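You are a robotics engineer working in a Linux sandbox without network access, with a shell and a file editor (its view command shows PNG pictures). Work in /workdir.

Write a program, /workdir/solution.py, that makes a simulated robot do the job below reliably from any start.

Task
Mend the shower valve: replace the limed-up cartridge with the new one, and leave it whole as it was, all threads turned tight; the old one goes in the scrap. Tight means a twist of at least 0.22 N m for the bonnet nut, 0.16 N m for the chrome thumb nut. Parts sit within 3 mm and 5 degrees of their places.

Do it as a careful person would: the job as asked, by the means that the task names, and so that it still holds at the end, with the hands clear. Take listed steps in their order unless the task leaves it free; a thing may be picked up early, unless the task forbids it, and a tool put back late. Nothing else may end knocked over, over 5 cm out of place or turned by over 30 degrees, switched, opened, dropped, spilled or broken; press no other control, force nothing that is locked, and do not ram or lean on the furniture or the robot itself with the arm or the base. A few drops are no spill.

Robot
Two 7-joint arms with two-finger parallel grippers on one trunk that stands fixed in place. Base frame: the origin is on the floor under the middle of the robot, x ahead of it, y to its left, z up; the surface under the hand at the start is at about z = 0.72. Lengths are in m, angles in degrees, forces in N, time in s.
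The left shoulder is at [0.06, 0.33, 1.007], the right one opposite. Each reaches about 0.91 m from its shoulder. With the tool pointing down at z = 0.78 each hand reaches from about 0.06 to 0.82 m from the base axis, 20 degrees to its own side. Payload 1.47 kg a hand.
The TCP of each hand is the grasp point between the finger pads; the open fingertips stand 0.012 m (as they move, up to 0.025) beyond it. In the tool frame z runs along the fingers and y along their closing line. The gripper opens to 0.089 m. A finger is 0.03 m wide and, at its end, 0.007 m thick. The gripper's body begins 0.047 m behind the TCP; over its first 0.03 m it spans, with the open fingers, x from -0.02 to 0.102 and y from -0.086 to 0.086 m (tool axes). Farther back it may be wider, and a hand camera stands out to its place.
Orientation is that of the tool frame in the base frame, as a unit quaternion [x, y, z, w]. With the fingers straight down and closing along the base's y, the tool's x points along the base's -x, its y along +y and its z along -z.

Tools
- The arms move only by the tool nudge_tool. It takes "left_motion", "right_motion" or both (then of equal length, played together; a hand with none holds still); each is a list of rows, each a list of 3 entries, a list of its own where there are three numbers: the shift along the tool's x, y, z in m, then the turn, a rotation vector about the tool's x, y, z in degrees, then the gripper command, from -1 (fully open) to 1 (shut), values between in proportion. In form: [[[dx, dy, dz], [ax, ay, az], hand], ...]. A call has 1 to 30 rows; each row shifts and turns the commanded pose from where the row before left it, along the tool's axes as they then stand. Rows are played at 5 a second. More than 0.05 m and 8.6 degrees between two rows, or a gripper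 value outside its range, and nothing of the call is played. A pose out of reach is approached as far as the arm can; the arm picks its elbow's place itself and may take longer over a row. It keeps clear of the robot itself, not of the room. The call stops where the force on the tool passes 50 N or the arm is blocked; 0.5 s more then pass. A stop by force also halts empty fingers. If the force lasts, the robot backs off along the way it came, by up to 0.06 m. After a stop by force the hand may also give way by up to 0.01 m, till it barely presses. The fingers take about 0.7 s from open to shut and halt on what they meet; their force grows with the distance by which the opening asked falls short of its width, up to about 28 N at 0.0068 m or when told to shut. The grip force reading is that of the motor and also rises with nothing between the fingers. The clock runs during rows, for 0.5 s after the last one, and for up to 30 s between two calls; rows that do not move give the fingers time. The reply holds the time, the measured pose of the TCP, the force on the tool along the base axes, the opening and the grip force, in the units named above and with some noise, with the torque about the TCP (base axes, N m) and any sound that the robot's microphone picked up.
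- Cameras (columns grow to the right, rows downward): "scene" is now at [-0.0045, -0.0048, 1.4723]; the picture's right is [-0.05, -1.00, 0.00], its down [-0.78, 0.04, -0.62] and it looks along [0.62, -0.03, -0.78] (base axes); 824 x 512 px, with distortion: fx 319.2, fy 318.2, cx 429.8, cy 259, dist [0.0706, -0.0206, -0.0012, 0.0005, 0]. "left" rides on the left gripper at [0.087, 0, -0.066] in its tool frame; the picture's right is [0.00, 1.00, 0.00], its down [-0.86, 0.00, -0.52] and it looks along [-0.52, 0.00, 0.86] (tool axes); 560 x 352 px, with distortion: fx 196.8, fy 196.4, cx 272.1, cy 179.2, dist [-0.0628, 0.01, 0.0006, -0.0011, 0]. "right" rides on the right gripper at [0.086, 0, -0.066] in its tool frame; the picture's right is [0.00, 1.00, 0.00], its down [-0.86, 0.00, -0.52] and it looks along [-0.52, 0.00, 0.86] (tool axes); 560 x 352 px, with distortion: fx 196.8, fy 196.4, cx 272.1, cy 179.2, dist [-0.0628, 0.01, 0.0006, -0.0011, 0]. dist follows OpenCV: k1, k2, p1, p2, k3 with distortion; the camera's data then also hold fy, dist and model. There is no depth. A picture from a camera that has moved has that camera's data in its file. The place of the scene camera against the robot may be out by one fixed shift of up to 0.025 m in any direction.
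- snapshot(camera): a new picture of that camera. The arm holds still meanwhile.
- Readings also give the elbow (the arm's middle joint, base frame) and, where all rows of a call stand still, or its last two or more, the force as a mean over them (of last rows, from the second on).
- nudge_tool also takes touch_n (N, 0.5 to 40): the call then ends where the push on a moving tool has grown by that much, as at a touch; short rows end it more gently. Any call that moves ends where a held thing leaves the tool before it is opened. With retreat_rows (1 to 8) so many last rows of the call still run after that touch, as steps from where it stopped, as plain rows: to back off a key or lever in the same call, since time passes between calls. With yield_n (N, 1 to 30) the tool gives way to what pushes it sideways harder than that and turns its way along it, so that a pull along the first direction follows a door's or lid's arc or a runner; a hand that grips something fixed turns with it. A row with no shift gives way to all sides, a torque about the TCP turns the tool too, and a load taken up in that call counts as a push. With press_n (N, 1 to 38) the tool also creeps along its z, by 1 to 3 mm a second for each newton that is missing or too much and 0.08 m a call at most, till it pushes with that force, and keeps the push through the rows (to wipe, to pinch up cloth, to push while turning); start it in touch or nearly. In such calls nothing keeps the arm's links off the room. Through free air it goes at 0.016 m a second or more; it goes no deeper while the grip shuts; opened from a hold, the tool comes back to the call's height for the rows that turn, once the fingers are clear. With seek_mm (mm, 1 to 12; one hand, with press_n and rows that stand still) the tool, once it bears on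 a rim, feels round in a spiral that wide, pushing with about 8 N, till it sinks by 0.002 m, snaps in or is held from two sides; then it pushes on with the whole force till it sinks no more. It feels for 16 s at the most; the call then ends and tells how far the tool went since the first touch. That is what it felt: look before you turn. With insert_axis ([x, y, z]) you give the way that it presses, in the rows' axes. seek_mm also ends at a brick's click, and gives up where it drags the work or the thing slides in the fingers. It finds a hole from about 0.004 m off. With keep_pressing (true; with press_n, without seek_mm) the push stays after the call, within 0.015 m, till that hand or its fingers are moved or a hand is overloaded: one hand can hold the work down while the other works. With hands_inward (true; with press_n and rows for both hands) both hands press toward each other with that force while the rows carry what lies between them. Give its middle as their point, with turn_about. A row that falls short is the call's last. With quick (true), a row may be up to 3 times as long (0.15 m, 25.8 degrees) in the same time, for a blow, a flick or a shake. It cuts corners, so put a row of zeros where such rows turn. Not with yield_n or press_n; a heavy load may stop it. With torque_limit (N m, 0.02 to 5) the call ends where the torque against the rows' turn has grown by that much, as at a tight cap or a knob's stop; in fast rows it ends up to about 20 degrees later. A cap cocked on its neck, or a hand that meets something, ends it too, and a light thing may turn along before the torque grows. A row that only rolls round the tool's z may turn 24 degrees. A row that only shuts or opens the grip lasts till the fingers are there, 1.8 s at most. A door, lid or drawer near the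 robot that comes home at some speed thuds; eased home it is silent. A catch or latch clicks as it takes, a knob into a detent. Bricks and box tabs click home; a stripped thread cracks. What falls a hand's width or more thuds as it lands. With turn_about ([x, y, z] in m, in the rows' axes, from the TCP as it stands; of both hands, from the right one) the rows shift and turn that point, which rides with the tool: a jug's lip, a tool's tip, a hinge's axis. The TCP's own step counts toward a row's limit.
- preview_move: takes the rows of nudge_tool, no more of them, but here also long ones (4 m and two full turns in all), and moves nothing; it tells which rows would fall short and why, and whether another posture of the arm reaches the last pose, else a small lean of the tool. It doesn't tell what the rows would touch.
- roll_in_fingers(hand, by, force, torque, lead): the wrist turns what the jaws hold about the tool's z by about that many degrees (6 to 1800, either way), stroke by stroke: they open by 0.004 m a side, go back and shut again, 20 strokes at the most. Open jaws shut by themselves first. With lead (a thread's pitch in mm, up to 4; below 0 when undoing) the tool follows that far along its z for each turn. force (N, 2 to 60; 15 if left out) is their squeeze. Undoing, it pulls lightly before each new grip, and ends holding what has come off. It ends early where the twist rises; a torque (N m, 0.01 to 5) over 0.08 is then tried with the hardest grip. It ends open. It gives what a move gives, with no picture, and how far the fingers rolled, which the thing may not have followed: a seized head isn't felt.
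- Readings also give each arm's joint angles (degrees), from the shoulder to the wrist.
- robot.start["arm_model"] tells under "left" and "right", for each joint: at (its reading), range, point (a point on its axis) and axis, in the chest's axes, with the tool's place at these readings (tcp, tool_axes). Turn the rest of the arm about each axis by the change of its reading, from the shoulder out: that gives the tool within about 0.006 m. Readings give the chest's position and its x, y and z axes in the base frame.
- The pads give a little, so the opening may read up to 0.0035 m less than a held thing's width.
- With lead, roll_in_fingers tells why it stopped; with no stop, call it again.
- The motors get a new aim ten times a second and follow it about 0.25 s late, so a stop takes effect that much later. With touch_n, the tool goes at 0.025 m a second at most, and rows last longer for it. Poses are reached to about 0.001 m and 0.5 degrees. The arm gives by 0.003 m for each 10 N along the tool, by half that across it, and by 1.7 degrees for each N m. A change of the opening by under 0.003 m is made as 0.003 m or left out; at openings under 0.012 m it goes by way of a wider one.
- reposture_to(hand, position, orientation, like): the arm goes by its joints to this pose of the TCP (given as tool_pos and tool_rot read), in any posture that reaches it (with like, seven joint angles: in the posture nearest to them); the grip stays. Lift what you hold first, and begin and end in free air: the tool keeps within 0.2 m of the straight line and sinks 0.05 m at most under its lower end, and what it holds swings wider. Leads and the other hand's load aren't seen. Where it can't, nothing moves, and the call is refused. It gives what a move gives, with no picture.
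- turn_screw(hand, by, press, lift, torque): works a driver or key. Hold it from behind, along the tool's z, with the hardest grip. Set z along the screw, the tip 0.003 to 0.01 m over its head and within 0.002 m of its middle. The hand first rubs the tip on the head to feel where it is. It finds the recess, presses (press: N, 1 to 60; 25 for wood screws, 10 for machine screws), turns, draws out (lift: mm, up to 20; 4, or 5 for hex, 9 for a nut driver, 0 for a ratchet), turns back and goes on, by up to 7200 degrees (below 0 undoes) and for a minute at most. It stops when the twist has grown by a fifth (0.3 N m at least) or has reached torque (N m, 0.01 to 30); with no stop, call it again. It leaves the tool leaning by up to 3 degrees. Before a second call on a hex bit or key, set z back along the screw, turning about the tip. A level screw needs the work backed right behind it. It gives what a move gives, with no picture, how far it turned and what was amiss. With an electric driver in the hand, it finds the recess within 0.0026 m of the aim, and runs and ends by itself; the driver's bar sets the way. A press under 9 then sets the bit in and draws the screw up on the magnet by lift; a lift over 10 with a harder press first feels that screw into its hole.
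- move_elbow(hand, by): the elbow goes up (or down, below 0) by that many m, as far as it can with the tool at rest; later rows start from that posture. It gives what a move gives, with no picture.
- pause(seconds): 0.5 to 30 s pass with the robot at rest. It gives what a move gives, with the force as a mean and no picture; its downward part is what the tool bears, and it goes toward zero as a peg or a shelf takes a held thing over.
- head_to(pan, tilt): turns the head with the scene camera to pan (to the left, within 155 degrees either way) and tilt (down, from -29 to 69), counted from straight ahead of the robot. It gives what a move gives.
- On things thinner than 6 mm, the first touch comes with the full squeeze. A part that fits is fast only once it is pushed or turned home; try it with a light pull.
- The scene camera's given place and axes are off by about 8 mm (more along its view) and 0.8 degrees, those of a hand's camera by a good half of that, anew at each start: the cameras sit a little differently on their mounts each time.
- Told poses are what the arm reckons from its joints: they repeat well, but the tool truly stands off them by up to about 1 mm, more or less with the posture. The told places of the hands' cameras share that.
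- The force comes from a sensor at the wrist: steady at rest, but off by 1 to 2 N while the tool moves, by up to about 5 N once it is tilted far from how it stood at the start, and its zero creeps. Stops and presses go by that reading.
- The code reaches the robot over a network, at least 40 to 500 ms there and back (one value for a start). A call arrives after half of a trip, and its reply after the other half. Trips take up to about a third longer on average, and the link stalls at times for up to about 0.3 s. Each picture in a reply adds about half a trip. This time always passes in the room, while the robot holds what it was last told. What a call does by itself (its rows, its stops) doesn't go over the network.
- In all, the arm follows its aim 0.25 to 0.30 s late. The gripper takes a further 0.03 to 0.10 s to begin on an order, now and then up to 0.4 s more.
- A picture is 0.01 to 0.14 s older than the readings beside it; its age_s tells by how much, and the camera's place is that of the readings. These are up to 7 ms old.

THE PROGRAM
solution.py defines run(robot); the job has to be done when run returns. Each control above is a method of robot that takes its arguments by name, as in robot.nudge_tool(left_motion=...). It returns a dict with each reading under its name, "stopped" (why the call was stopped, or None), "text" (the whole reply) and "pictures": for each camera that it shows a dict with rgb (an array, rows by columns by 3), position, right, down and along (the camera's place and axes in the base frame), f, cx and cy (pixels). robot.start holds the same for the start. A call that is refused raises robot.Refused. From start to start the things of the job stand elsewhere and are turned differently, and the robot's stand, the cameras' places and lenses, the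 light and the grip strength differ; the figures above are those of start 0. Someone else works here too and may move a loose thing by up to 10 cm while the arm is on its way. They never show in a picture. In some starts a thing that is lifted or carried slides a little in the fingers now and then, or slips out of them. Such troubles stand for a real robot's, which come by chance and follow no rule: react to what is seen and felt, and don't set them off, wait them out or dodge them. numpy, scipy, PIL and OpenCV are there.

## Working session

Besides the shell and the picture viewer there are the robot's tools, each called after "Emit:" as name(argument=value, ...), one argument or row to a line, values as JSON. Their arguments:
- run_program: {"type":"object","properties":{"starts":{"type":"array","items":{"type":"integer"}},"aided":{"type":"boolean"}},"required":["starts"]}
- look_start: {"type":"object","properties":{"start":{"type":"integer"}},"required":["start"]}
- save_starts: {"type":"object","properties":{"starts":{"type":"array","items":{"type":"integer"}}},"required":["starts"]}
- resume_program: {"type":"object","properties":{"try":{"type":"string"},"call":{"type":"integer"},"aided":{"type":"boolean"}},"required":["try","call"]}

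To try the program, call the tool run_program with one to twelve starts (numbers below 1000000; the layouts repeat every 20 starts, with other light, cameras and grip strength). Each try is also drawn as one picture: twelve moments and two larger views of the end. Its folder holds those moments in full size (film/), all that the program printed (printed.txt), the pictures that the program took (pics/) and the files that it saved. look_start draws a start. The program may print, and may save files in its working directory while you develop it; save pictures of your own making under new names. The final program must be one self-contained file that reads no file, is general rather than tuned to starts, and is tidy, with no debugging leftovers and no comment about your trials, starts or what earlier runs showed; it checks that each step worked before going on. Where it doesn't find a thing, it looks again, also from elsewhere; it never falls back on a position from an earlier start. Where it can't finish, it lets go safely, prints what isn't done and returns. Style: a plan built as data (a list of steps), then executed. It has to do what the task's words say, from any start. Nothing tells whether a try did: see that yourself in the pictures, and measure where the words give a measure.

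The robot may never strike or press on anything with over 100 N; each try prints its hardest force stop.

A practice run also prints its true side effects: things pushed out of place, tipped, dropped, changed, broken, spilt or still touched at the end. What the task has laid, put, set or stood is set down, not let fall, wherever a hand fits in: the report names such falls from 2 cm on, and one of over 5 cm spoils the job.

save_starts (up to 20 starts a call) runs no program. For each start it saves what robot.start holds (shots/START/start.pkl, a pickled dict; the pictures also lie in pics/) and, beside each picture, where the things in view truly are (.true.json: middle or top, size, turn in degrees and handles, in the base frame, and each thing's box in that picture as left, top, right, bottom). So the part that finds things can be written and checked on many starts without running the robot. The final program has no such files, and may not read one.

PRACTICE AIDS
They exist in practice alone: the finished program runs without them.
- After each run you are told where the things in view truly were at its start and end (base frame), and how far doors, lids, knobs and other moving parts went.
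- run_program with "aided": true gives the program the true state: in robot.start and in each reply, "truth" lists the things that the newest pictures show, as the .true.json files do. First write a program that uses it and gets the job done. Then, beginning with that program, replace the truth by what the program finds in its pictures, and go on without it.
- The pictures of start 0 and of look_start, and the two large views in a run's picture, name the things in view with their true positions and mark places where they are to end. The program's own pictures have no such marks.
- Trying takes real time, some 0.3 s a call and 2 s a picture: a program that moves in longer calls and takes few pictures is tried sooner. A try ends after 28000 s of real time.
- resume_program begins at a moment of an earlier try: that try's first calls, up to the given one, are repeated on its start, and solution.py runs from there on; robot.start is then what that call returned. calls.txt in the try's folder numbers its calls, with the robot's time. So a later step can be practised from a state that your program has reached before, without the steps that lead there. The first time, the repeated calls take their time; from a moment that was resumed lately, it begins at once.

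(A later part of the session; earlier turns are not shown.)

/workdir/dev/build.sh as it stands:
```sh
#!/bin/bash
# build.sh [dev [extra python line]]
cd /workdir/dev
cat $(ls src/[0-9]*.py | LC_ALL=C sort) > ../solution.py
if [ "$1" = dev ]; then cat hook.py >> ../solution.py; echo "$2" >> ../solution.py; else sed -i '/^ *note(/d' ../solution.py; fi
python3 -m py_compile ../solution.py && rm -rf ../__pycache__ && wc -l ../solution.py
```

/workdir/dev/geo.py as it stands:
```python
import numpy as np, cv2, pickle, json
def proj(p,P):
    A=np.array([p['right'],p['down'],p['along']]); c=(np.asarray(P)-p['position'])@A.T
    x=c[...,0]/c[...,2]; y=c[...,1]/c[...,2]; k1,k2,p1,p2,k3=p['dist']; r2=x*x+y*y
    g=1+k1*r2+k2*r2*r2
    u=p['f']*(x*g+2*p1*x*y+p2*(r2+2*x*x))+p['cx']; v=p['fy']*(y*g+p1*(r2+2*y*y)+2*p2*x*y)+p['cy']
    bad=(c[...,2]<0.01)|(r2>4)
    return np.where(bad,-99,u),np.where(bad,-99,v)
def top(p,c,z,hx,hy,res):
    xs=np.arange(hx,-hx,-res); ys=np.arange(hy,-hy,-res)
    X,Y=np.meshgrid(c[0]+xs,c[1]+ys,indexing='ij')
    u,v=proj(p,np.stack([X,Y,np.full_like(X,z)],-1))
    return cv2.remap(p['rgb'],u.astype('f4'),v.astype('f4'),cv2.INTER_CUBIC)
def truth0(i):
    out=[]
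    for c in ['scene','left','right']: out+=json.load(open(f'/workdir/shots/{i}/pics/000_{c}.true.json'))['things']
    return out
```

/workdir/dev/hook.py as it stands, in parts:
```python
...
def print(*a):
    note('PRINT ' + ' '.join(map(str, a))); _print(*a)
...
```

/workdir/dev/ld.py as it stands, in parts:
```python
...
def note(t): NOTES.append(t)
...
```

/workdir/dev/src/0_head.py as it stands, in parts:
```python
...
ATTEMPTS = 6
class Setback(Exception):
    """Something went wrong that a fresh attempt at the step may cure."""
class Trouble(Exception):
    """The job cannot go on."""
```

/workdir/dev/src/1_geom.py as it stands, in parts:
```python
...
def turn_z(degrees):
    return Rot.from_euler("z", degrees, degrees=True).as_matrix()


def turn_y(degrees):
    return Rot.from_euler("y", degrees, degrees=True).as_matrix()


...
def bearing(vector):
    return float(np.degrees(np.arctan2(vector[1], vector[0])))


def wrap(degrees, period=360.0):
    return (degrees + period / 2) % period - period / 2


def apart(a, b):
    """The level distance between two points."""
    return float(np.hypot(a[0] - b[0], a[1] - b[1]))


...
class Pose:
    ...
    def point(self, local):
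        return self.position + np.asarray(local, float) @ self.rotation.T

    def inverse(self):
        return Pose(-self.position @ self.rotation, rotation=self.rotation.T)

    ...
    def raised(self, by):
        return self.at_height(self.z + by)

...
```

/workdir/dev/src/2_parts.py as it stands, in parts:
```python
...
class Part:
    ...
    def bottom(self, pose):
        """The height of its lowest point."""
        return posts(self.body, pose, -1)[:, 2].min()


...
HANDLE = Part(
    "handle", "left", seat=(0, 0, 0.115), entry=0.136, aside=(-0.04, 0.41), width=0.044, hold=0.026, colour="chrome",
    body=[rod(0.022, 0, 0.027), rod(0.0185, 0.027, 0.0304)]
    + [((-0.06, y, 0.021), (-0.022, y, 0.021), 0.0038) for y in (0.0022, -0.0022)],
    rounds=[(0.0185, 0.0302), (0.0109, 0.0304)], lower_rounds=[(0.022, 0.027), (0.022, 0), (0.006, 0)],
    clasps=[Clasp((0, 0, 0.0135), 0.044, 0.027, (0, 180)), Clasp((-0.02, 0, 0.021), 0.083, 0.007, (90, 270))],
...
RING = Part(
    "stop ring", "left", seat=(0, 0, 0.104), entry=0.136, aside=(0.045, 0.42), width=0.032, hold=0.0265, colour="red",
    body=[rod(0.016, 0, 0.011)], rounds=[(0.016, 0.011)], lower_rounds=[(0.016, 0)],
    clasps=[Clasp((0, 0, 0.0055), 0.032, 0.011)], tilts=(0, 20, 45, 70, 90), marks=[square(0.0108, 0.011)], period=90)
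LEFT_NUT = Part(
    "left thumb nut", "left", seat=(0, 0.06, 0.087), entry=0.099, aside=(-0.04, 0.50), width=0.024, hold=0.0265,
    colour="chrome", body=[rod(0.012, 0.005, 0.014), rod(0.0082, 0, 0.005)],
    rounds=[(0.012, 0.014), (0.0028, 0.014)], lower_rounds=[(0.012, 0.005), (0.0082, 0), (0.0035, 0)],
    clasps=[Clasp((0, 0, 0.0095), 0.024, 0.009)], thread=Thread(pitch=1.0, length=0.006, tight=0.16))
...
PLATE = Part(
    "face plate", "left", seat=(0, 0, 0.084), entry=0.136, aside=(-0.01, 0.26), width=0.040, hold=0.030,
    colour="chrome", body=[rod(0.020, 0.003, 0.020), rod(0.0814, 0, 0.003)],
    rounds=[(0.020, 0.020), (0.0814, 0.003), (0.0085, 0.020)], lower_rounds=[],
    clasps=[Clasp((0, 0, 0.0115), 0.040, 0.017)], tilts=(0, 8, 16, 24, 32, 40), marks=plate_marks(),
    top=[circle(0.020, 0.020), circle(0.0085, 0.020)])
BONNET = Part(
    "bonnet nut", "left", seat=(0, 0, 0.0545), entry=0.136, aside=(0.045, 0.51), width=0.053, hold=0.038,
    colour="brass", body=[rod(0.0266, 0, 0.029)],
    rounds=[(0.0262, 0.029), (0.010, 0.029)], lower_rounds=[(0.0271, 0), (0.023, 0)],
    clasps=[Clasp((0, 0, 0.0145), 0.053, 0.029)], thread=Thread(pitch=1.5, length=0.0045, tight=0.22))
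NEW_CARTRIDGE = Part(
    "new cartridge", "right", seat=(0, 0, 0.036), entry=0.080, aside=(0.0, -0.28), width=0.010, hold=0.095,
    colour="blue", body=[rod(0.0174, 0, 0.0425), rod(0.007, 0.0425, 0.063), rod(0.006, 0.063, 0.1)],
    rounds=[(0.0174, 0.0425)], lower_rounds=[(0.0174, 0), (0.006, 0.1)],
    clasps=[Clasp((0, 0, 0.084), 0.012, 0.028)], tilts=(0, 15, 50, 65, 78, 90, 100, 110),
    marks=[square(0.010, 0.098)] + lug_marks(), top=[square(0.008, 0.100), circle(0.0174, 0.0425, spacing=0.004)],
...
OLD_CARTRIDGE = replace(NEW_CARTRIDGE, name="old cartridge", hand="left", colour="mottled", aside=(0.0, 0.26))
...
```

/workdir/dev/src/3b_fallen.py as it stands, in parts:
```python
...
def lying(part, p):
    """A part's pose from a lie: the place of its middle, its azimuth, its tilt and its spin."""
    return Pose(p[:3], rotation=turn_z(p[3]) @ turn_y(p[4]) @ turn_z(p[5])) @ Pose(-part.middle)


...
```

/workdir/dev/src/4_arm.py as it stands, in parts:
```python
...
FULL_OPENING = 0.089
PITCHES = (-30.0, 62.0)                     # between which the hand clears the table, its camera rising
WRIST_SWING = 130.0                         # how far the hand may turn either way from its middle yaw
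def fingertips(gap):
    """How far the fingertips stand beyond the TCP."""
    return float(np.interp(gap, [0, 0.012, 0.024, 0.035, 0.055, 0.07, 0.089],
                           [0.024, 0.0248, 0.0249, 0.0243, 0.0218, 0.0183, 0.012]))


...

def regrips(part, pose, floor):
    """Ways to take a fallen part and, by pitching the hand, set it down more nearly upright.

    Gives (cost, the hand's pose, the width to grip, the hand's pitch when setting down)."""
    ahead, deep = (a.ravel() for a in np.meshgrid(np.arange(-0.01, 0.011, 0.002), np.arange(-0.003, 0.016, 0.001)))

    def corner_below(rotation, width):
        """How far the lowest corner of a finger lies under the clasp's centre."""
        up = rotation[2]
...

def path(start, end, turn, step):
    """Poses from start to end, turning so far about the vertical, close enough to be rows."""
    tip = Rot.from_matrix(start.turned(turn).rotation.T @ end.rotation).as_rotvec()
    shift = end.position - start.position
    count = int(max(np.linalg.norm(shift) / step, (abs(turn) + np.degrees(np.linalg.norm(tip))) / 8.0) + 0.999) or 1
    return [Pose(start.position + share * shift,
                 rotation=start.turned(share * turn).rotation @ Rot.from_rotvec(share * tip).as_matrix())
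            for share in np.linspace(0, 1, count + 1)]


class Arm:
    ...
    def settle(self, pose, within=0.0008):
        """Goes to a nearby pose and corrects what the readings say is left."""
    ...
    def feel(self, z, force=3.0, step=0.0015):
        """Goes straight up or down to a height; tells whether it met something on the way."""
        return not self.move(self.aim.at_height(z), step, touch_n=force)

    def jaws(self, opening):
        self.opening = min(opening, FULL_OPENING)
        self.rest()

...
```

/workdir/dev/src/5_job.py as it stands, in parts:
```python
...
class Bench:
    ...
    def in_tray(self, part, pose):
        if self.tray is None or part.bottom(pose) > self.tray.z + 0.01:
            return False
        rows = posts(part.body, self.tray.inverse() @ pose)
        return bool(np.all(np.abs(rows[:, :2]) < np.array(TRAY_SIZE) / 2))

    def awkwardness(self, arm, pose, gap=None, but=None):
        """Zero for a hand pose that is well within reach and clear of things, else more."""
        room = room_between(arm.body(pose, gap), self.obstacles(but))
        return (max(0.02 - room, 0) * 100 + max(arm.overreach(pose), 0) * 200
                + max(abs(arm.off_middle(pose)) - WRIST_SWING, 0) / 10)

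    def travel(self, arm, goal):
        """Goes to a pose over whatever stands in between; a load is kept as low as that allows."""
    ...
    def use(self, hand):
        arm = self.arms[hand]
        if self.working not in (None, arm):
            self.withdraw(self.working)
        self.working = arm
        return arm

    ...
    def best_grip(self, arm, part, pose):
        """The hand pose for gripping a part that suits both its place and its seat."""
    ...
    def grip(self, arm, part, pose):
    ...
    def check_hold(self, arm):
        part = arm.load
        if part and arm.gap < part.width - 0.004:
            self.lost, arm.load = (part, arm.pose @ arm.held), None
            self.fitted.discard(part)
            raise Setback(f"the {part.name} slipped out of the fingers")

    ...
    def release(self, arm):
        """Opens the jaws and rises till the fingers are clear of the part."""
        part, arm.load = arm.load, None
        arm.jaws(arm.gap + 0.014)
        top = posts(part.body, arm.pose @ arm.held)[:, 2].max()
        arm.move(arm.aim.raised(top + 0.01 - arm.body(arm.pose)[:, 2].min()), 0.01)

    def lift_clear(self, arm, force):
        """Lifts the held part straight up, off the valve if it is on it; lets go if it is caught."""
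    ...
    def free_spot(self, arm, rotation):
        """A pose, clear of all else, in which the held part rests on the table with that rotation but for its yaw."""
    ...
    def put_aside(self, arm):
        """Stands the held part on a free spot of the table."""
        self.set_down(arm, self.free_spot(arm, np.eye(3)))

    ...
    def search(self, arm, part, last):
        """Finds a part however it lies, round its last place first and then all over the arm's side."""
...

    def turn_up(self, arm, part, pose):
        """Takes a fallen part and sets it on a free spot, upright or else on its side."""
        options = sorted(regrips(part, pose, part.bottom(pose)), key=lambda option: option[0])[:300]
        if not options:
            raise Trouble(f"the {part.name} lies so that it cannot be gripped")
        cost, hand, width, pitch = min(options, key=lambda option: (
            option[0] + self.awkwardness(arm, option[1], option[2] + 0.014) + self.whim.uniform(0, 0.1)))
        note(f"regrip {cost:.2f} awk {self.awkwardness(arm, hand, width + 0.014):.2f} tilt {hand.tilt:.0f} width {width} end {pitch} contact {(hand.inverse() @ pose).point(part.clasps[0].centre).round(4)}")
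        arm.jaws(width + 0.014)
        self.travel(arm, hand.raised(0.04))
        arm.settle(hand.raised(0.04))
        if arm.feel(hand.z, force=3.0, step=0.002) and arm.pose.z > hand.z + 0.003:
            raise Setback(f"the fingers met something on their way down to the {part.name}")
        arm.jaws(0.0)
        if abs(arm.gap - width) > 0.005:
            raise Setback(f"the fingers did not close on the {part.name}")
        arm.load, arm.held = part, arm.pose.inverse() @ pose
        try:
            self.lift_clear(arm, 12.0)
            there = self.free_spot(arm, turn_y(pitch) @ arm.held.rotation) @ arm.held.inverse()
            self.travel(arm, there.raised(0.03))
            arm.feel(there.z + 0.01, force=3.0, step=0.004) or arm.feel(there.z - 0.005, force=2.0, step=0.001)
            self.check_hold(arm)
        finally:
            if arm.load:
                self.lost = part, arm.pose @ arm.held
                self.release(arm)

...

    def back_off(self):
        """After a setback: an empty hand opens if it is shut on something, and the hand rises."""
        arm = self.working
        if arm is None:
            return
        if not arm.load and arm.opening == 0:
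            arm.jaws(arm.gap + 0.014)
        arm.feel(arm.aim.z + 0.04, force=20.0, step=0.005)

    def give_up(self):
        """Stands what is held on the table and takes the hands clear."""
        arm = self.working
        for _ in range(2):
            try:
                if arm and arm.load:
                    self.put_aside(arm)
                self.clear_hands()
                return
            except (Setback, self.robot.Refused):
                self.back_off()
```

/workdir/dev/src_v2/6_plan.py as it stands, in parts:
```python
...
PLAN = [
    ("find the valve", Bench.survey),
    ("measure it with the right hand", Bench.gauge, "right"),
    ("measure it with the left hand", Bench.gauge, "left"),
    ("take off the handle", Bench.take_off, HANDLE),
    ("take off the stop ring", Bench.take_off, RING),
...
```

```bash
cd /workdir/runs/022_start0; grep -A1 -B2 PITCH trace.txt | cut -c1-200 | tail -50
```

```text
21 t49 l _run_code>_pitch>feel p 0.4933 0.2004 0.7662 e 0.1 -0.1 100.2 F -0.1 0.3 0.2 Tz 0.01 g 0.0241 0 j7 -64 
22 t54 l _run_code>_pitch>feel p 0.4936 0.2007 0.7447 e 0.1 -0.1 100.2 F 0.1 0.1 0.4 Tz 0.01 g 0.0241 0 j7 -65 stopped in row 23 (left hand): touch
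      * PITCH 0 tilt 0.1 tcp 0.0247 want 0.0249  torque [-0.02, -0.01, 0.01]
23 t56 l _run_module_as_main>_run_code>_pitch p 0.4937 0.2001 0.8199 e 0.1 -0.1 100.2 F -0.3 0.1 0.0 Tz 0.00 g 0.0241 0 j7 -64 
--
25 t61 l _run_code>_pitch>feel p 0.4939 0.1998 0.7651 e -0.1 -15.0 99.8 F 0.1 0.1 0.3 Tz 0.02 g 0.0241 0 j7 -46 
26 t65 l _run_code>_pitch>feel p 0.4941 0.1995 0.7478 e -0.0 -14.9 99.7 F 0.0 0.2 0.6 Tz 0.01 g 0.0241 0 j7 -45 stopped in row 19 (left hand): touch
      * PITCH -15 tilt 14.9 tcp 0.0278 want 0.0279  torque [-0.07, 0.0, 0.01]
27 t67 l _run_module_as_main>_run_code>_pitch p 0.4942 0.1999 0.8204 e 0.1 -15.3 100.1 F 0.0 -0.2 -0.3 Tz 0.02 g 0.0241 0 j7 -47 
--
29 t72 l _run_code>_pitch>feel p 0.4942 0.2002 0.7647 e 0.4 -30.1 100.0 F 0.0 0.3 0.0 Tz 0.00 g 0.0241 0 j7 -36 
30 t76 l _run_code>_pitch>feel p 0.4944 0.1997 0.7490 e 0.3 -30.0 100.0 F -0.2 0.2 0.4 Tz 0.00 g 0.0241 0 j7 -35 stopped in row 18 (left hand): touch
      * PITCH -30 tilt 30.0 tcp 0.0290 want 0.0291  torque [-0.05, -0.03, 0.0]
31 t77 l _run_module_as_main>_run_code>_pitch p 0.4941 0.2000 0.8195 e -0.4 -30.3 100.2 F -0.1 0.2 -0.1 Tz 0.00 g 0.0241 0 j7 -38 
32 t79 l _run_code>_pitch>travel p 0.4940 0.1996 0.8195 e -0.2 -38.0 100.2 F -0.4 0.1 -0.4 Tz -0.03 g 0.0241 0 j7 -35 
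33 t83 l _run_code>_pitch>feel p 0.4941 0.2003 0.7652 e -0.3 -38.3 100.3 F -0.2 0.1 1.0 Tz -0.01 g 0.0241 0 j7 -32 stopped in row 14 (left hand): touch
      * PITCH -38 tilt 38.3 tcp 0.0452 want 0.0289  torque [-0.11, -0.04, -0.01]
34 t84 l _run_module_as_main>_run_code>_pitch p 0.4938 0.2005 0.8209 e -0.1 -37.8 100.1 F -0.3 0.3 0.3 Tz -0.03 g 0.0241 0 j7 -35 
--
36 t90 l _run_code>_pitch>feel p 0.4949 0.1994 0.7657 e 0.1 20.1 100.0 F -0.4 -0.1 -0.1 Tz 0.02 g 0.0241 0 j7 -105 
37 t95 l _run_code>_pitch>feel p 0.4948 0.1989 0.7484 e 0.2 20.1 100.2 F 0.3 -0.1 0.5 Tz -0.01 g 0.0241 0 j7 -107 stopped in row 20 (left hand): touch
      * PITCH 20 tilt 20.1 tcp 0.0284 want 0.0285  torque [0.03, 0.05, -0.01]
38 t96 l _run_module_as_main>_run_code>_pitch p 0.4935 0.2000 0.8198 e -0.1 20.0 99.5 F 0.1 -0.1 0.2 Tz -0.01 g 0.0241 0 j7 -98 
--
40 t102 l _run_code>_pitch>feel p 0.4940 0.2004 0.7646 e -0.2 45.0 99.6 F 0.1 0.4 0.1 Tz -0.01 g 0.0241 0 j7 -144 
41 t106 l _run_code>_pitch>feel p 0.4941 0.1999 0.7482 e 0.1 45.0 99.7 F 0.4 0.0 0.6 Tz -0.04 g 0.0241 0 j7 -147 stopped in row 19 (left hand): touch
      * PITCH 45 tilt 45.0 tcp 0.0282 want 0.0282  torque [0.03, 0.05, -0.04]
42 t108 l _run_module_as_main>_run_code>_pitch p 0.4937 0.2001 0.8197 e -0.1 44.8 99.8 F 0.2 0.0 -0.1 Tz -0.02 g 0.0241 0 j7 -135 
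--
44 t113 l _run_code>_pitch>feel p 0.4941 0.2005 0.7650 e -0.5 61.8 99.4 F 0.3 0.0 0.0 Tz -0.04 g 0.0241 0 j7 -157 
45 t118 l _run_code>_pitch>feel p 0.4945 0.2007 0.7454 e -0.5 61.8 99.4 F 0.2 -0.1 0.7 Tz -0.03 g 0.0241 0 j7 -160 stopped in row 21 (left hand): touch
      * PITCH 62 tilt 61.8 tcp 0.0254 want 0.0249  torque [0.01, 0.03, -0.03]
46 t120 l _run_module_as_main>_run_code>_pitch p 0.4933 0.1998 0.8195 e 0.5 62.1 100.4 F -0.2 0.4 -0.1 Tz 0.00 g 0.0241 0 j7 -150 
--
48 t124 l _run_code>_pitch>feel p 0.4939 0.1995 0.7651 e 0.0 68.1 100.5 F -0.1 0.3 0.3 Tz 0.00 g 0.0241 0 j7 -161 
49 t130 l _run_code>_pitch>feel p 0.4943 0.1986 0.7434 e 0.0 68.1 100.5 F 0.2 0.1 0.8 Tz -0.04 g 0.0241 0 j7 -163 stopped in row 25 (left hand): touch
      * PITCH 68 tilt 68.1 tcp 0.0234 want 0.0232  torque [0.05, 0.03, -0.04]
50 t131 l _run_module_as_main>_run_code>_pitch p 0.4939 0.2001 0.8196 e 0.1 68.0 100.1 F -0.3 0.2 -0.2 Tz 0.03 g 0.0241 0 j7 -154 
--
52 t136 l _run_code>_pitch>feel p 0.4946 0.1998 0.7646 e 0.7 74.1 100.5 F -0.1 0.4 0.2 Tz 0.00 g 0.0241 0 j7 -163 
53 t140 l _run_code>_pitch>feel p 0.4949 0.1999 0.7505 e 0.9 74.1 100.7 F -0.1 0.2 0.2 Tz 0.00 g 0.0241 0 j7 -164 stopped in row 16 (left hand): touch
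      * PITCH 74 tilt 74.1 tcp 0.0305 want 0.0213  torque [0.01, 0.0, 0.0]
54 snap scene _run_module_as_main>_run_code>_pitch
--
57 t147 l _run_code>_pitch>feel p 0.4937 0.1995 0.7644 e -1.0 80.1 99.0 F -0.1 0.0 0.4 Tz 0.01 g 0.0241 0 j7 -166 
58 t149 l _run_code>_pitch>feel p 0.4939 0.1994 0.7602 e -1.1 80.0 99.0 F -0.3 0.2 0.3 Tz 0.03 g 0.0241 0 j7 -166 stopped in row 6 (left hand): touch
      * PITCH 80 tilt 80.0 tcp 0.0402 want 0.0191  torque [0.02, 0.01, 0.03]
59 snap scene _run_module_as_main>_run_code>_pitch
```

```bash
cd /workdir/dev; python3 - <<'EOF'
import re
p='src/4_arm.py'; s=open(p).read()
s=s.replace("PITCHES = (-30.0, 62.0) ","PITCHES = (-28.0, 68.0) ")
a=s.index("def regrips("); b=s.index("def path(")
s=s[:a]+'''def regrips(part, pose):
    """Ways to take a fallen part and, by pitching the hand, set it down more nearly upright.

    Gives (cost, the hand's pose, the width to grip, the hand's pitch when setting down)."""
    ahead, deep = (a.ravel() for a in np.meshgrid(np.arange(-0.01, 0.011, 0.002), np.arange(-0.003, 0.016, 0.001)))

    def corner_below(rotation, width):
        """How far the lowest corner of a finger lies under the clasp's centre."""
        up = rotation[2]
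        return deep * up[2] + 0.015 * abs(up[0]) + ahead * up[0] + (width / 2 + 0.008) * abs(up[1])

    for clasp in part.clasps:
        along = np.linspace(-0.5, 0.5, 25)[:, None] * clasp.length
        for yaw, angle in product(clasp.yaws, range(-180, 180, 4)):
            rotation = pose.rotation @ turn_z(yaw) @ turn_y(angle)
            pitch = bearing([rotation[2, 2], -rotation[2, 0]])
            roll = abs(bearing([np.hypot(rotation[2, 0], rotation[2, 2]), rotation[2, 1]]))
            if not PITCHES[0] <= pitch < 50 or roll > 25:
                continue
            on_pad = np.mean((np.abs(ahead - along * np.sin(np.radians(angle))) < 0.0135)
                             & (deep + along * np.cos(np.radians(angle)) > 0.0005), axis=0) * clasp.length
            room = pose.point(clasp.centre)[2] - corner_below(rotation, clasp.width) - part.bottom(pose)
            for tilt in (0, 90, -90, 180):
                end = float(np.clip(wrap(angle + tilt), *PITCHES))
                short, laid = abs(wrap(angle + tilt) - end), Pose(rotation=turn_y(end - angle) @ turn_z(-yaw))
                if short > 20:
                    continue
                drop = corner_below(turn_y(end), clasp.width) - (laid.point(clasp.centre)[2] - part.bottom(laid))
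                costs = (0.004 / (on_pad + 1e-6) + 1000 * np.maximum(0.0005 - room, 0)
                         + 30 * np.maximum(0.004 - room, 0) + 100 * np.maximum(drop + 0.002, 0)
                         + 10 * np.abs(ahead) + 10 * np.abs(deep - 0.01))
                best = np.argmin(costs)
                cost = (costs[best] + abs(tilt) / 60 + short / 25 + roll / 30 + (abs(pitch) + abs(end)) / 300
                        + 30 * (laid.point(part.middle)[2] - part.bottom(laid)))
                tcp = Pose([-ahead[best], 0, fingertips(clasp.width) - deep[best]])
                yield cost, Pose(pose.point(clasp.centre), rotation=rotation) @ tcp, clasp.width, end


'''+s[b:]
open(p,'w').write(s)
EOF
cat > t_rg.py <<'EOF'
from ld import *
for part,lies in ((LEFT_NUT,[(180,0),(90,0),(53,0),(20,0),(160,0)]),(RING,[(90,0),(20,0)]),(BONNET,[(180,0),(90,0),(20,0)]),(HANDLE,[(180,0),(160,0),(90,74),(90,-74),(90,0),(90,180),(20,0)]),(PLATE,[(16,0),(30,0)]),(NEW_CARTRIDGE,[(90,0),(97,0),(78,0),(50,0)])):
    for tilt,spin in lies:
        pose=lying(part,[0,0,0,30,tilt,spin]); pose=pose.raised(-part.bottom(pose)); t=time.time()
        O=sorted(regrips(part,pose),key=lambda o:o[0])
        if not O: print(part.name,tilt,spin,'NONE'); continue
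        cost,hand,w,end=O[0]; held=hand.inverse()@pose; c=[c for c in part.clasps if c.width==w][0]
        laid=Pose(rotation=turn_y(end))@held; tips=Pose(rotation=turn_y(end)).point([[x,0,-fingertips(w)] for x in (-.015,.015)])[:,2].min()
        r=hand.rotation; u=held.point(c.centre)
        print('%-15s t%3d s%4d cost %.2f pitch %4.0f roll %3.0f end %4.0f -> tilt %3.0f  u %5.1f deep %5.1f drop %5.1f w %.0f n %d %.1fs'%(part.name,tilt,spin,cost,bearing([r[2,2],-r[2,0]]),np.degrees(np.arcsin(r[2,1])),end,laid.tilt,u[0]*1e3,(u[2]+fingertips(w))*1e3,(part.bottom(laid)-tips)*1e3,w*1e3,len(O),time.time()-t))
EOF
python3 t_rg.py
```

```text
left thumb nut  t180 s   0 cost 3.71 pitch   -8 roll   0 end   68 -> tilt 104  u   4.0 deep   1.0 drop  -2.2 w 24 n 690 0.2s
left thumb nut  t 90 s   0 cost 1.29 pitch  -22 roll   0 end   68 -> tilt   0  u   8.0 deep   3.0 drop  -1.9 w 24 n 174 0.1s
left thumb nut  t 53 s   0 cost 1.04 pitch   49 roll   0 end   -4 -> tilt   0  u   8.0 deep   5.0 drop  -2.9 w 24 n 315 0.1s
left thumb nut  t 20 s   0 cost 0.85 pitch   12 roll   0 end   -8 -> tilt   0  u  -0.0 deep   5.0 drop  -2.5 w 24 n 691 0.2s
left thumb nut  t160 s   0 cost 2.73 pitch   -4 roll   0 end   66 -> tilt  90  u   6.0 deep   4.0 drop  -2.2 w 24 n 695 0.2s
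stop ring       t 90 s   0 cost 1.27 pitch  -22 roll   0 end   68 -> tilt   0  u  10.0 deep   2.0 drop  -0.1 w 32 n 174 0.1s
stop ring       t 20 s   0 cost 0.85 pitch   20 roll   0 end    0 -> tilt   0  u   2.0 deep   3.0 drop  -2.5 w 32 n 691 0.2s
bonnet nut      t180 s   0 cost 2.86 pitch  -24 roll   0 end   66 -> tilt  90  u   0.0 deep   5.0 drop -10.9 w 53 n 690 0.2s
bonnet nut      t 90 s   0 cost 0.98 pitch  -26 roll   0 end   64 -> tilt   0  u   6.0 deep  10.0 drop  -2.0 w 53 n 174 0.1s
bonnet nut      t 20 s   0 cost 0.67 pitch   12 roll   0 end   -8 -> tilt   0  u  -0.0 deep  10.0 drop  -2.5 w 53 n 691 0.2s
handle          t180 s   0 cost 2.68 pitch  -24 roll   0 end   66 -> tilt  90  u  -0.0 deep   8.0 drop  -5.0 w 44 n 114 0.1s
handle          t160 s   0 cost 2.54 pitch   44 roll   0 end  -26 -> tilt  90  u  -0.0 deep  10.0 drop  -6.4 w 44 n 119 0.1s
handle          t 90 s  74 cost 1.86 pitch  -22 roll  16 end   68 -> tilt   0  u   0.0 deep   5.0 drop  -5.2 w 83 n 60 0.0s
handle          t 90 s -74 cost 1.86 pitch  -22 roll -16 end   68 -> tilt   0  u   0.0 deep   5.0 drop  -5.2 w 83 n 58 0.0s
handle          t 90 s   0 cost 0.97 pitch  -22 roll   0 end   68 -> tilt   0  u   6.0 deep   8.0 drop  -2.2 w 44 n 58 0.0s
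handle          t 90 s 180 cost 0.97 pitch  -22 roll   0 end   68 -> tilt   0  u   6.0 deep   8.0 drop  -2.2 w 44 n 58 0.0s
handle          t 20 s   0 cost 0.65 pitch   16 roll   0 end   -4 -> tilt   0  u  -0.0 deep  10.0 drop  -2.5 w 44 n 115 0.1s
face plate      t 16 s   0 cost 0.64 pitch   16 roll   0 end    0 -> tilt   0  u   0.0 deep   9.0 drop  -2.5 w 40 n 684 0.2s
face plate      t 30 s   0 cost 0.69 pitch   30 roll   0 end    0 -> tilt   0  u   0.0 deep   9.0 drop  -2.5 w 40 n 420 0.2s
new cartridge   t 90 s   0 cost 1.10 pitch  -22 roll   0 end   68 -> tilt   0  u  -0.0 deep   8.0 drop -67.1 w 12 n 174 0.1s
new cartridge   t 97 s   0 cost 1.41 pitch  -25 roll   0 end   68 -> tilt   4  u   0.0 deep   5.0 drop -69.2 w 12 n 174 0.1s
new cartridge   t 78 s   0 cost 1.04 pitch  -26 roll   0 end   52 -> tilt   0  u   0.0 deep  10.0 drop -66.0 w 12 n 177 0.1s
new cartridge   t 50 s   0 cost 0.95 pitch   -2 roll   0 end   48 -> tilt   0  u   0.0 deep  10.0 drop -66.2 w 12 n 314 0.1s
```

```bash
cd /workdir/dev; python3 - <<'EOF'
p='src/5_job.py'; s=open(p).read()
a=s.index("    def turn_up("); b=s.index("    def back_off(")
s=s[:a]+'''    def lay_down(self, arm, pitch):
        """Sets the held part on a free spot, with the hand at a pitch; how it comes to rest is yet to be seen."""
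        there = self.free_spot(arm, turn_y(pitch) @ arm.held.rotation) @ arm.held.inverse()
        self.travel(arm, there.raised(0.03))
        if not arm.feel(there.z + 0.01, force=3.0, step=0.004):
            arm.feel(there.z - 0.005, force=2.0, step=0.001)
        self.check_hold(arm)
        self.lost = arm.load, arm.pose @ arm.held
        self.release(arm)

    def turn_up(self, arm, part, pose):
        """Takes a fallen part and sets it on a free spot, upright or else on its side."""
        options = sorted(regrips(part, pose), key=lambda option: option[0])[:300]
        if not options:
            raise Trouble(f"the {part.name} lies so that it cannot be gripped")
        _, hand, width, pitch = min(options, key=lambda option: (
            option[0] + self.awkwardness(arm, option[1], option[2] + 0.014) + self.whim.uniform(0, 0.1)))
        note(f"regrip {_:.2f} awk {self.awkwardness(arm, hand, width + 0.014):.2f} tilt {hand.tilt:.0f} width {width} end {pitch} contact {(hand.inverse() @ pose).point(part.clasps[0].centre).round(4)}")
        arm.jaws(width + 0.014)
        self.travel(arm, hand.raised(0.04))
        arm.settle(hand.raised(0.04))
        if arm.feel(hand.z, force=3.0, step=0.002) and arm.pose.z > hand.z + 0.003:
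            raise Setback(f"the fingers met something on their way down to the {part.name}")
        arm.jaws(0.0)
        if abs(arm.gap - width) > 0.005:
            raise Setback(f"the fingers did not close on the {part.name}")
        arm.load, arm.held = part, arm.pose.inverse() @ pose
        self.lift_clear(arm, 12.0)
        self.lay_down(arm, pitch)

    def stands_ready(self, arm, part, pose):
        """Whether a part stands upright on the bare table, where it is easy to grip."""
        if pose.tilt > 4 or pose.z > self.valve.z + 0.003 or self.in_tray(part, pose):
            return False
        return self.awkwardness(arm, self.best_grip(arm, part, pose), part.width + 0.016) < 1

    def recover(self):
        """Finds the lost part and brings it upright onto the table, unless it has fallen where it may stay."""
        part = self.lost[0]
        arm, seat = self.use(part.hand), self.seat(part)
        if arm.load:
            self.lay_down(arm, 0.0)
        for _ in range(2 * ATTEMPTS):
            pose = self.search(arm, *self.lost)
            if pose.tilt < 4 and apart(pose.position, seat.position) < 0.004 and pose.z < seat.z + 0.008:
                self.fitted.add(part)
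            elif self.stands_ready(arm, part, pose) or part is OLD_CARTRIDGE and self.in_tray(part, pose):
                self.loose[part] = pose
            else:
                self.lost = part, pose
                self.turn_up(arm, part, pose)
                continue
            self.lost = None
            return
        raise Trouble(f"the {part.name} could not be stood upright")

'''+s[b:]
s=s.replace('''                if arm and arm.load:
                    self.put_aside(arm)
''','''                if arm and arm.load:
                    self.lay_down(arm, 0.0)
''')
s=s.replace('"""Stands what is held on the table and takes the hands clear."""','"""Sets what is held on the table and takes the hands clear."""')
open(p,'w').write(s)
EOF
cat > x_drop.py <<'EOF'
DROPS={w:('travel',0.0,0.9) for w,*_ in PLAN[3:11]}
STOP_AT='screw on the bonnet nut'
EOF
./build.sh dev "$(cat x_drop.py)"
```

```text
1628 ../solution.py
```

Emit:
run_program(
  starts=[0,1,4,5],
  aided=true,
)

```text
start 0: the program ran to its end; ended at 1064 s after 250 calls; force stops 0; side effects: none; picture: runs/023_start0/film.png
truly, at the start (base frame, m): new cartridge middle [0.526, -0.301, 0.77], turned -111.0 degrees; face plate middle [0.525, -0.05, 0.814], turned -90.0 degrees; shower handle middle [0.505, -0.05, 0.85], turned -90.0 degrees; chrome thumb nut middle [0.525, 0.01, 0.814], turned -90.0 degrees; chrome thumb nut middle [0.525, -0.11, 0.814], turned -90.0 degrees; scrap top [0.685, 0.31, 0.724], turned -90.0 degrees
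truly, at the end (base frame, m): new cartridge middle [0.527, -0.3, 0.77], turned -111.0 degrees; face plate middle [0.525, -0.05, 0.814], turned -90.0 degrees; stop ring middle [0.567, 0.372, 0.725], turned 71.0 degrees; shower handle middle [0.467, 0.37, 0.735], turned -92.0 degrees; bonnet nut middle [0.525, -0.05, 0.789], turned -90.0 degrees; chrome thumb nut middle [0.502, 0.233, 0.727], turned -44.0 degrees; chrome thumb nut middle [0.493, -0.381, 0.727], turned -35.0 degrees; limed-up cartridge middle [0.523, -0.05, 0.806], turned -90.0 degrees; scrap top [0.685, 0.31, 0.724], turned -90.0 degrees
take off the handle: the handle slipped out of the fingers
take off the stop ring: the stop ring slipped out of the fingers
undo the left thumb nut: the left thumb nut slipped out of the fingers
undo the right thumb nut: the right thumb nut slipped out of the fingers
undo the right thumb nut: the right arm was stopped on its way
undo the right thumb nut: the right arm was stopped on its way
undo the right thumb nut: the right arm was stopped on its way
undo the right thumb nut: the right arm was stopped on its way
undo the right thumb nut: the right arm was stopped on its way
Stopped: 6 attempts failed. Not done: undo the right thumb nut; take off the face plate; undo the bonnet nut; put the old cartridge in the scrap; fit the new cartridge; screw on the bonnet nut; fit the face plate; screw on the right thumb nut; screw on the left thumb nut; fit the stop ring; fit the handle; take the hands clear.

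start 1: the program ran to its end; ended at 911 s after 221 calls; force stops 0; side effects: none; picture: runs/023_start1/film.png
truly, at the start (base frame, m): new cartridge middle [0.62, -0.126, 0.77], turned 96.0 degrees; face plate middle [0.575, 0.05, 0.814], turned -90.0 degrees; stop ring middle [0.575, 0.05, 0.83], turned -90.0 degrees; shower handle middle [0.555, 0.05, 0.85], turned -90.0 degrees; chrome thumb nut middle [0.575, 0.11, 0.814], turned -90.0 degrees; chrome thumb nut middle [0.575, -0.01, 0.814], turned -90.0 degrees; scrap top [0.735, 0.41, 0.724], turned -90.0 degrees
truly, at the end (base frame, m): new cartridge middle [0.62, -0.126, 0.77], turned 96.0 degrees; face plate middle [0.575, 0.05, 0.814], turned -90.0 degrees; stop ring middle [0.575, 0.05, 0.83], turned -90.0 degrees; shower handle middle [0.523, 0.084, 0.822], turned -44.0 degrees; chrome thumb nut middle [0.575, 0.11, 0.814], turned -90.0 degrees; chrome thumb nut middle [0.575, -0.01, 0.814], turned -90.0 degrees; limed-up cartridge middle [0.573, 0.05, 0.806], turned -90.0 degrees; scrap top [0.735, 0.41, 0.724], turned -90.0 degrees
take off the handle: the handle slipped out of the fingers
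take off the handle: the fingers met something on their way down to the handle
take off the handle: the fingers met something on their way down to the handle
take off the handle: the fingers met something on their way down to the handle
take off the handle: the fingers met something on their way down to the handle
take off the handle: the fingers met something on their way down to the handle
Stopped: 6 attempts failed. Not done: take off the handle; take off the stop ring; undo the left thumb nut; undo the right thumb nut; take off the face plate; undo the bonnet nut; put the old cartridge in the scrap; fit the new cartridge; screw on the bonnet nut; fit the face plate; screw on the right thumb nut; screw on the left thumb nut; fit the stop ring; fit the handle; take the hands clear.

start 4: the program ran to its end; ended at 1016 s after 265 calls; force stops 0; side effects: valve nut0 on the floor; picture: runs/023_start4/film.png
truly, at the start (base frame, m): new cartridge middle [0.465, -0.406, 0.77], turned 159.0 degrees; face plate middle [0.375, 0.0, 0.814], turned -90.0 degrees; stop ring middle [0.375, 0.0, 0.83], turned -90.0 degrees; shower handle middle [0.355, 0.0, 0.85], turned -90.0 degrees; chrome thumb nut middle [0.375, 0.06, 0.814], turned -90.0 degrees; chrome thumb nut middle [0.375, -0.06, 0.814], turned -90.0 degrees; scrap top [0.535, 0.36, 0.724], turned -90.0 degrees; scrap tray middle [0.535, 0.36, 0.735], turned -90.0 degrees; shower valve leaflet middle [0.743, -0.035, 0.853], turned -91.0 degrees
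truly, at the end (base frame, m): new cartridge middle [0.465, -0.406, 0.77], turned 159.0 degrees; face plate middle [0.375, 0.0, 0.814], turned -90.0 degrees; stop ring middle [0.395, 0.42, 0.725], turned -90.0 degrees; shower handle middle [0.296, 0.358, 0.735], turned -32.0 degrees; chrome thumb nut middle [0.375, -0.06, 0.814], turned -90.0 degrees; limed-up cartridge middle [0.373, -0.001, 0.806], turned -90.0 degrees; scrap top [0.535, 0.36, 0.724], turned -90.0 degrees; scrap tray middle [0.535, 0.36, 0.735], turned -90.0 degrees
take off the handle: the handle slipped out of the fingers
take off the stop ring: the stop ring slipped out of the fingers
undo the left thumb nut: the left thumb nut slipped out of the fingers
undo the left thumb nut: the fingers met something on their way down to the left thumb nut
undo the left thumb nut: the fingers met something on their way down to the left thumb nut
undo the left thumb nut: the fingers met something on their way down to the left thumb nut
undo the left thumb nut: the fingers met something on their way down to the left thumb nut
undo the left thumb nut: the fingers met something on their way down to the left thumb nut
Stopped: 6 attempts failed. Not done: undo the left thumb nut; undo the right thumb nut; take off the face plate; undo the bonnet nut; put the old cartridge in the scrap; fit the new cartridge; screw on the bonnet nut; fit the face plate; screw on the right thumb nut; screw on the left thumb nut; fit the stop ring; fit the handle; take the hands clear.

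start 5: the program ran to its end; ended at 2022 s after 401 calls; force stops 0; side effects: none; picture: runs/023_start5/film.png
truly, at the start (base frame, m): new cartridge middle [0.408, -0.257, 0.77], turned -103.0 degrees; face plate middle [0.475, -0.05, 0.814], turned -90.0 degrees; stop ring middle [0.475, -0.05, 0.83], turned -90.0 degrees; shower handle middle [0.455, -0.05, 0.85], turned -90.0 degrees; chrome thumb nut middle [0.475, 0.01, 0.814], turned -90.0 degrees; chrome thumb nut middle [0.475, -0.11, 0.814], turned -90.0 degrees; scrap top [0.635, 0.31, 0.724], turned -90.0 degrees; scrap tray middle [0.635, 0.31, 0.735], turned -90.0 degrees; shower valve leaflet middle [0.736, -0.121, 0.853], turned -87.0 degrees
truly, at the end (base frame, m): new cartridge middle [0.408, -0.257, 0.77], turned -103.0 degrees; face plate middle [0.475, -0.05, 0.814], turned -90.0 degrees; stop ring middle [0.475, -0.05, 0.83], turned -90.0 degrees; shower handle middle [0.464, 0.354, 0.737], turned 30.0 degrees; chrome thumb nut middle [0.475, 0.01, 0.814], turned -90.0 degrees; chrome thumb nut middle [0.475, -0.11, 0.814], turned -90.0 degrees; limed-up cartridge middle [0.473, -0.05, 0.806], turned -90.0 degrees; scrap top [0.635, 0.31, 0.724], turned -90.0 degrees; shower valve leaflet middle [0.736, -0.121, 0.853], turned -87.0 degrees; scrap tray middle [0.635, 0.31, 0.735], turned -90.0 degrees
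take off the handle: the handle slipped out of the fingers
take off the handle: the fingers did not close on the handle
take off the handle: the fingers did not close on the handle
take off the handle: the left arm was stopped on its way
take off the handle: the left arm was stopped on its way
take off the handle: the left arm was stopped on its way
Stopped: 6 attempts failed. Not done: take off the handle; take off the stop ring; undo the left thumb nut; undo the right thumb nut; take off the face plate; undo the bonnet nut; put the old cartridge in the scrap; fit the new cartridge; screw on the bonnet nut; fit the face plate; screw on the right thumb nut; screw on the left thumb nut; fit the stop ring; fit the handle; take the hands clear.
```

```bash
cd /workdir/runs; cat > ../dev/tr.sh <<'EOF'
#!/bin/bash
# tr.sh run from to : compact trace
awk -v a=$2 -v b=$3 '/^[0-9]+ /{n=$1} n>=a&&n<=b' /workdir/runs/$1/trace.txt | grep -v ' snap ' | sed -E 's/_run_module_as_main>|_run_code>//g; s/ Tz [-0-9.]+//; s/ \(left hand\)| \(right hand\)//' | cut -c1-${4:-210}
EOF
chmod +x ../dev/tr.sh; grep -nE '\*|==| T ' 023_start0/trace.txt | cut -c1-260 | sed -n 4,80p
```

```text
13:        T scrap tray 0.685 0.310 0.735 y-90 t0
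19:      * valve seen 0.77
24:      * valve seen 0.77
25:== measure it with the left hand
37:      * valve seen 0.79
42:      * valve seen 0.79
43:== take off the handle
52:        T shower handle 0.504 -0.051 0.881 y-90 t0
53:      * DROP handle at row 10 of 23
55:        T shower handle 0.597 0.288 0.735 y-165 t0
56:      * PRINT take off the handle: the handle slipped out of the fingers
63:        T stop ring 0.525 -0.050 0.830 y-90 t0
64:        T limed-up cartridge 0.523 -0.050 0.806 y-90 t0
67:      * wide [([0.601, 0.268, 0.733, 295.539, -0.0, 0.457], 0.51), ([0.612, 0.307, 0.78, 359.67, 83.543, 192.585], 0.32), ([0.597, -0.002, 0.741, 59.923, 91.08, -82.442], 0.25), ([0.521, -0.068, 0.762, 2.803, 88.225, 73.254], 0.23)]
75:      * close [0.6013, 0.2681, 0.7335, 287.7449, 0.0002, -1.4326] 0.70
76:      * regrip 1.03 awk 1.84 tilt 8 width 0.083 end -8.0 contact [-0.001   0.02   -0.0114]
83:        T shower handle 0.597 0.288 0.750 y-165 t0
85:        T shower handle 0.466 0.371 0.764 y-92 t0
87:        T shower handle 0.466 0.371 0.744 y-92 t0
89:        T shower handle 0.467 0.370 0.735 y-92 t0
99:        T bonnet nut 0.525 -0.050 0.789 y-90 t0
100:      * wide [([0.487, 0.37, 0.732, 348.489, -0.0, 0.292], 0.51), ([0.612, 0.267, 0.74, 9.601, 85.192, -78.939], 0.3), ([0.446, 0.35, 0.741, 86.287, 94.256, 79.276], 0.29), ([0.605, 0.344, 0.742, -0.753, 93.32, 66.233], 0.26)]
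108:      * close [0.4864, 0.3695, 0.733, 3.567, -0.0001, -2.3408] 0.57
109:== take off the stop ring
119:      * DROP stop ring at row 7 of 22
121:      * PRINT take off the stop ring: the stop ring slipped out of the fingers
126:        T stop ring 0.738 0.069 0.725 y-44 t0
131:      * wide [([0.736, 0.069, 0.725, 2.001, -0.0, 0.0], 0.68), ([0.524, 0.067, 0.757, 187.986, 77.269, -0.0], 0.51), ([0.628, 0.267, 0.736, -0.799, 70.92, -0.0], 0.43), ([0.635, 0.348, 0.736, 154.178, 90.001, -0.0], 0.43)]
138:      * close [0.7369, 0.0691, 0.7246, 4.871, 0.0, 0.0] 0.78
139:      * regrip 0.89 awk 0.00 tilt 4 width 0.032 end -4.0 contact [ 0.     -0.     -0.0225]
146:        T stop ring 0.737 0.069 0.741 y-44 t0
148:        T stop ring 0.567 0.372 0.757 y71 t0
150:        T stop ring 0.567 0.372 0.737 y71 t0
152:        T stop ring 0.567 0.372 0.726 y71 t0
161:      * wide [([0.567, 0.372, 0.725, 0.795, -0.0, 0.0], 0.9), ([0.632, 0.292, 0.736, 0.483, 70.434, -0.0], 0.52), ([0.715, 0.298, 0.765, -0.842, 49.865, -0.0], 0.34), ([0.739, 0.347, 0.735, 0.57, 51.373, 0.0], 0.32)]
169:      * close [0.5665, 0.3713, 0.7255, 2.9427, -0.0, 0.0] 0.84
170:== undo the left thumb nut
180:        T chrome thumb nut 0.525 0.010 0.817 y150 t0
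184:        T chrome thumb nut 0.525 0.010 0.820 y-31 t0
189:        T chrome thumb nut 0.525 0.010 0.825 y-30 t0
190:        T chrome thumb nut 0.525 -0.110 0.814 y-90 t0
193:        T chrome thumb nut 0.525 0.010 0.841 y-30 t0
194:      * DROP left thumb nut at row 11 of 21
196:        T chrome thumb nut 0.502 0.233 0.727 y-44 t0
197:      * PRINT undo the left thumb nut: the left thumb nut slipped out of the fingers
207:      * wide [([0.502, 0.233, 0.729, 0.976, -0.0, 0.0], 0.76), ([0.496, 0.351, 0.732, 298.436, 109.993, -0.0], 0.4), ([0.487, 0.368, 0.751, 5.209, -0.0, 0.0], 0.32), ([0.536, 0.098, 0.732, 91.511, 129.409, -0.0], 0.32)]
215:      * close [0.5008, 0.2333, 0.7294, 293.2358, -0.0, -0.0] 0.58
216:== undo the right thumb nut
226:        T chrome thumb nut 0.525 -0.110 0.817 y-20 t0
230:        T chrome thumb nut 0.525 -0.110 0.819 y159 t0
234:        T chrome thumb nut 0.525 -0.110 0.826 y-21 t0
236:        T chrome thumb nut 0.502 0.233 0.727 y-44 t0
238:        T chrome thumb nut 0.525 -0.110 0.841 y-21 t0
239:      * DROP right thumb nut at row 19 of 30
241:      * PRINT undo the right thumb nut: the right thumb nut slipped out of the fingers
250:      * wide [([0.457, -0.562, 0.724, 0.605, 180.0, -0.0], 0.49), ([0.571, -0.193, 0.733, 86.87, 53.05, -0.0], 0.3), ([0.478, -0.192, 0.732, 89.375, 56.625, -0.0], 0.29), ([0.467, -0.552, 0.732, 229.422, 43.529, 0.0], 0.26)]
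258:      * close [0.4571, -0.5622, 0.7238, 14.2052, 180.0, -0.0] 0.61
259:      * regrip 3.71 awk 0.00 tilt 8 width 0.024 end 68.0 contact [ 0.004  -0.     -0.0239]
267:        T chrome thumb nut 0.457 -0.562 0.727 y-160 t180
269:        T chrome thumb nut 0.456 -0.562 0.741 y-160 t180
271:        T chrome thumb nut 0.502 0.233 0.727 y-44 t0
272:        T chrome thumb nut 0.510 -0.366 0.764 y-41 t104
274:        T chrome thumb nut 0.510 -0.366 0.743 y-41 t104
276:        T chrome thumb nut 0.510 -0.366 0.734 y-41 t104
278:        T chrome thumb nut 0.502 0.233 0.727 y-44 t0
279:        T chrome thumb nut 0.493 -0.381 0.727 y-35 t0
288:      * wide [([0.493, -0.381, 0.731, -0.739, 14.311, 0.0], 0.79), ([0.563, -0.213, 0.752, 272.188, 132.528, 0.0], 0.35), ([0.529, -0.196, 0.733, 280.352, 122.816, 0.0], 0.32), ([0.303, -0.471, 0.732, 115.869, 90.448, -0.0], 0.3)]
294:      * PRINT undo the right thumb nut: the right arm was stopped on its way
297:      * PRINT undo the right thumb nut: the right arm was stopped on its way
300:      * PRINT undo the right thumb nut: the right arm was stopped on its way
303:      * PRINT undo the right thumb nut: the right arm was stopped on its way
311:      * wide [([0.494, -0.38, 0.731, 324.305, 11.349, 0.0], 0.82), ([0.484, -0.164, 0.752, -5.777, 114.342, -0.0], 0.35), ([0.548, -0.198, 0.733, 270.765, 120.202, -0.0], 0.31), ([0.31, -0.469, 0.732, 112.208, 90.059, -0.0], 0.3)]
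317:      * PRINT undo the right thumb nut: the right arm was stopped on its way
323:      * PRINT Stopped: 6 attempts failed. Not done: undo the right thumb nut; take off the face plate; undo the bonnet nut; put the old cartridge in the scrap; fit the new cartridge; screw on the bonnet nut; fit the face plate; screw on the right thumb nut
324:      * valve left [ 0.5242 -0.0498  0.7198] -0.01 mount [-0.0033  0.0003  0.0016 -0.0027 -0.0106  0.0035]
325:      * valve right [ 0.5253 -0.0504  0.7202] 0.12 mount [-0.0009  0.0009 -0.0026  0.0058 -0.0016 -0.0096]
326:      * cpu 293
```

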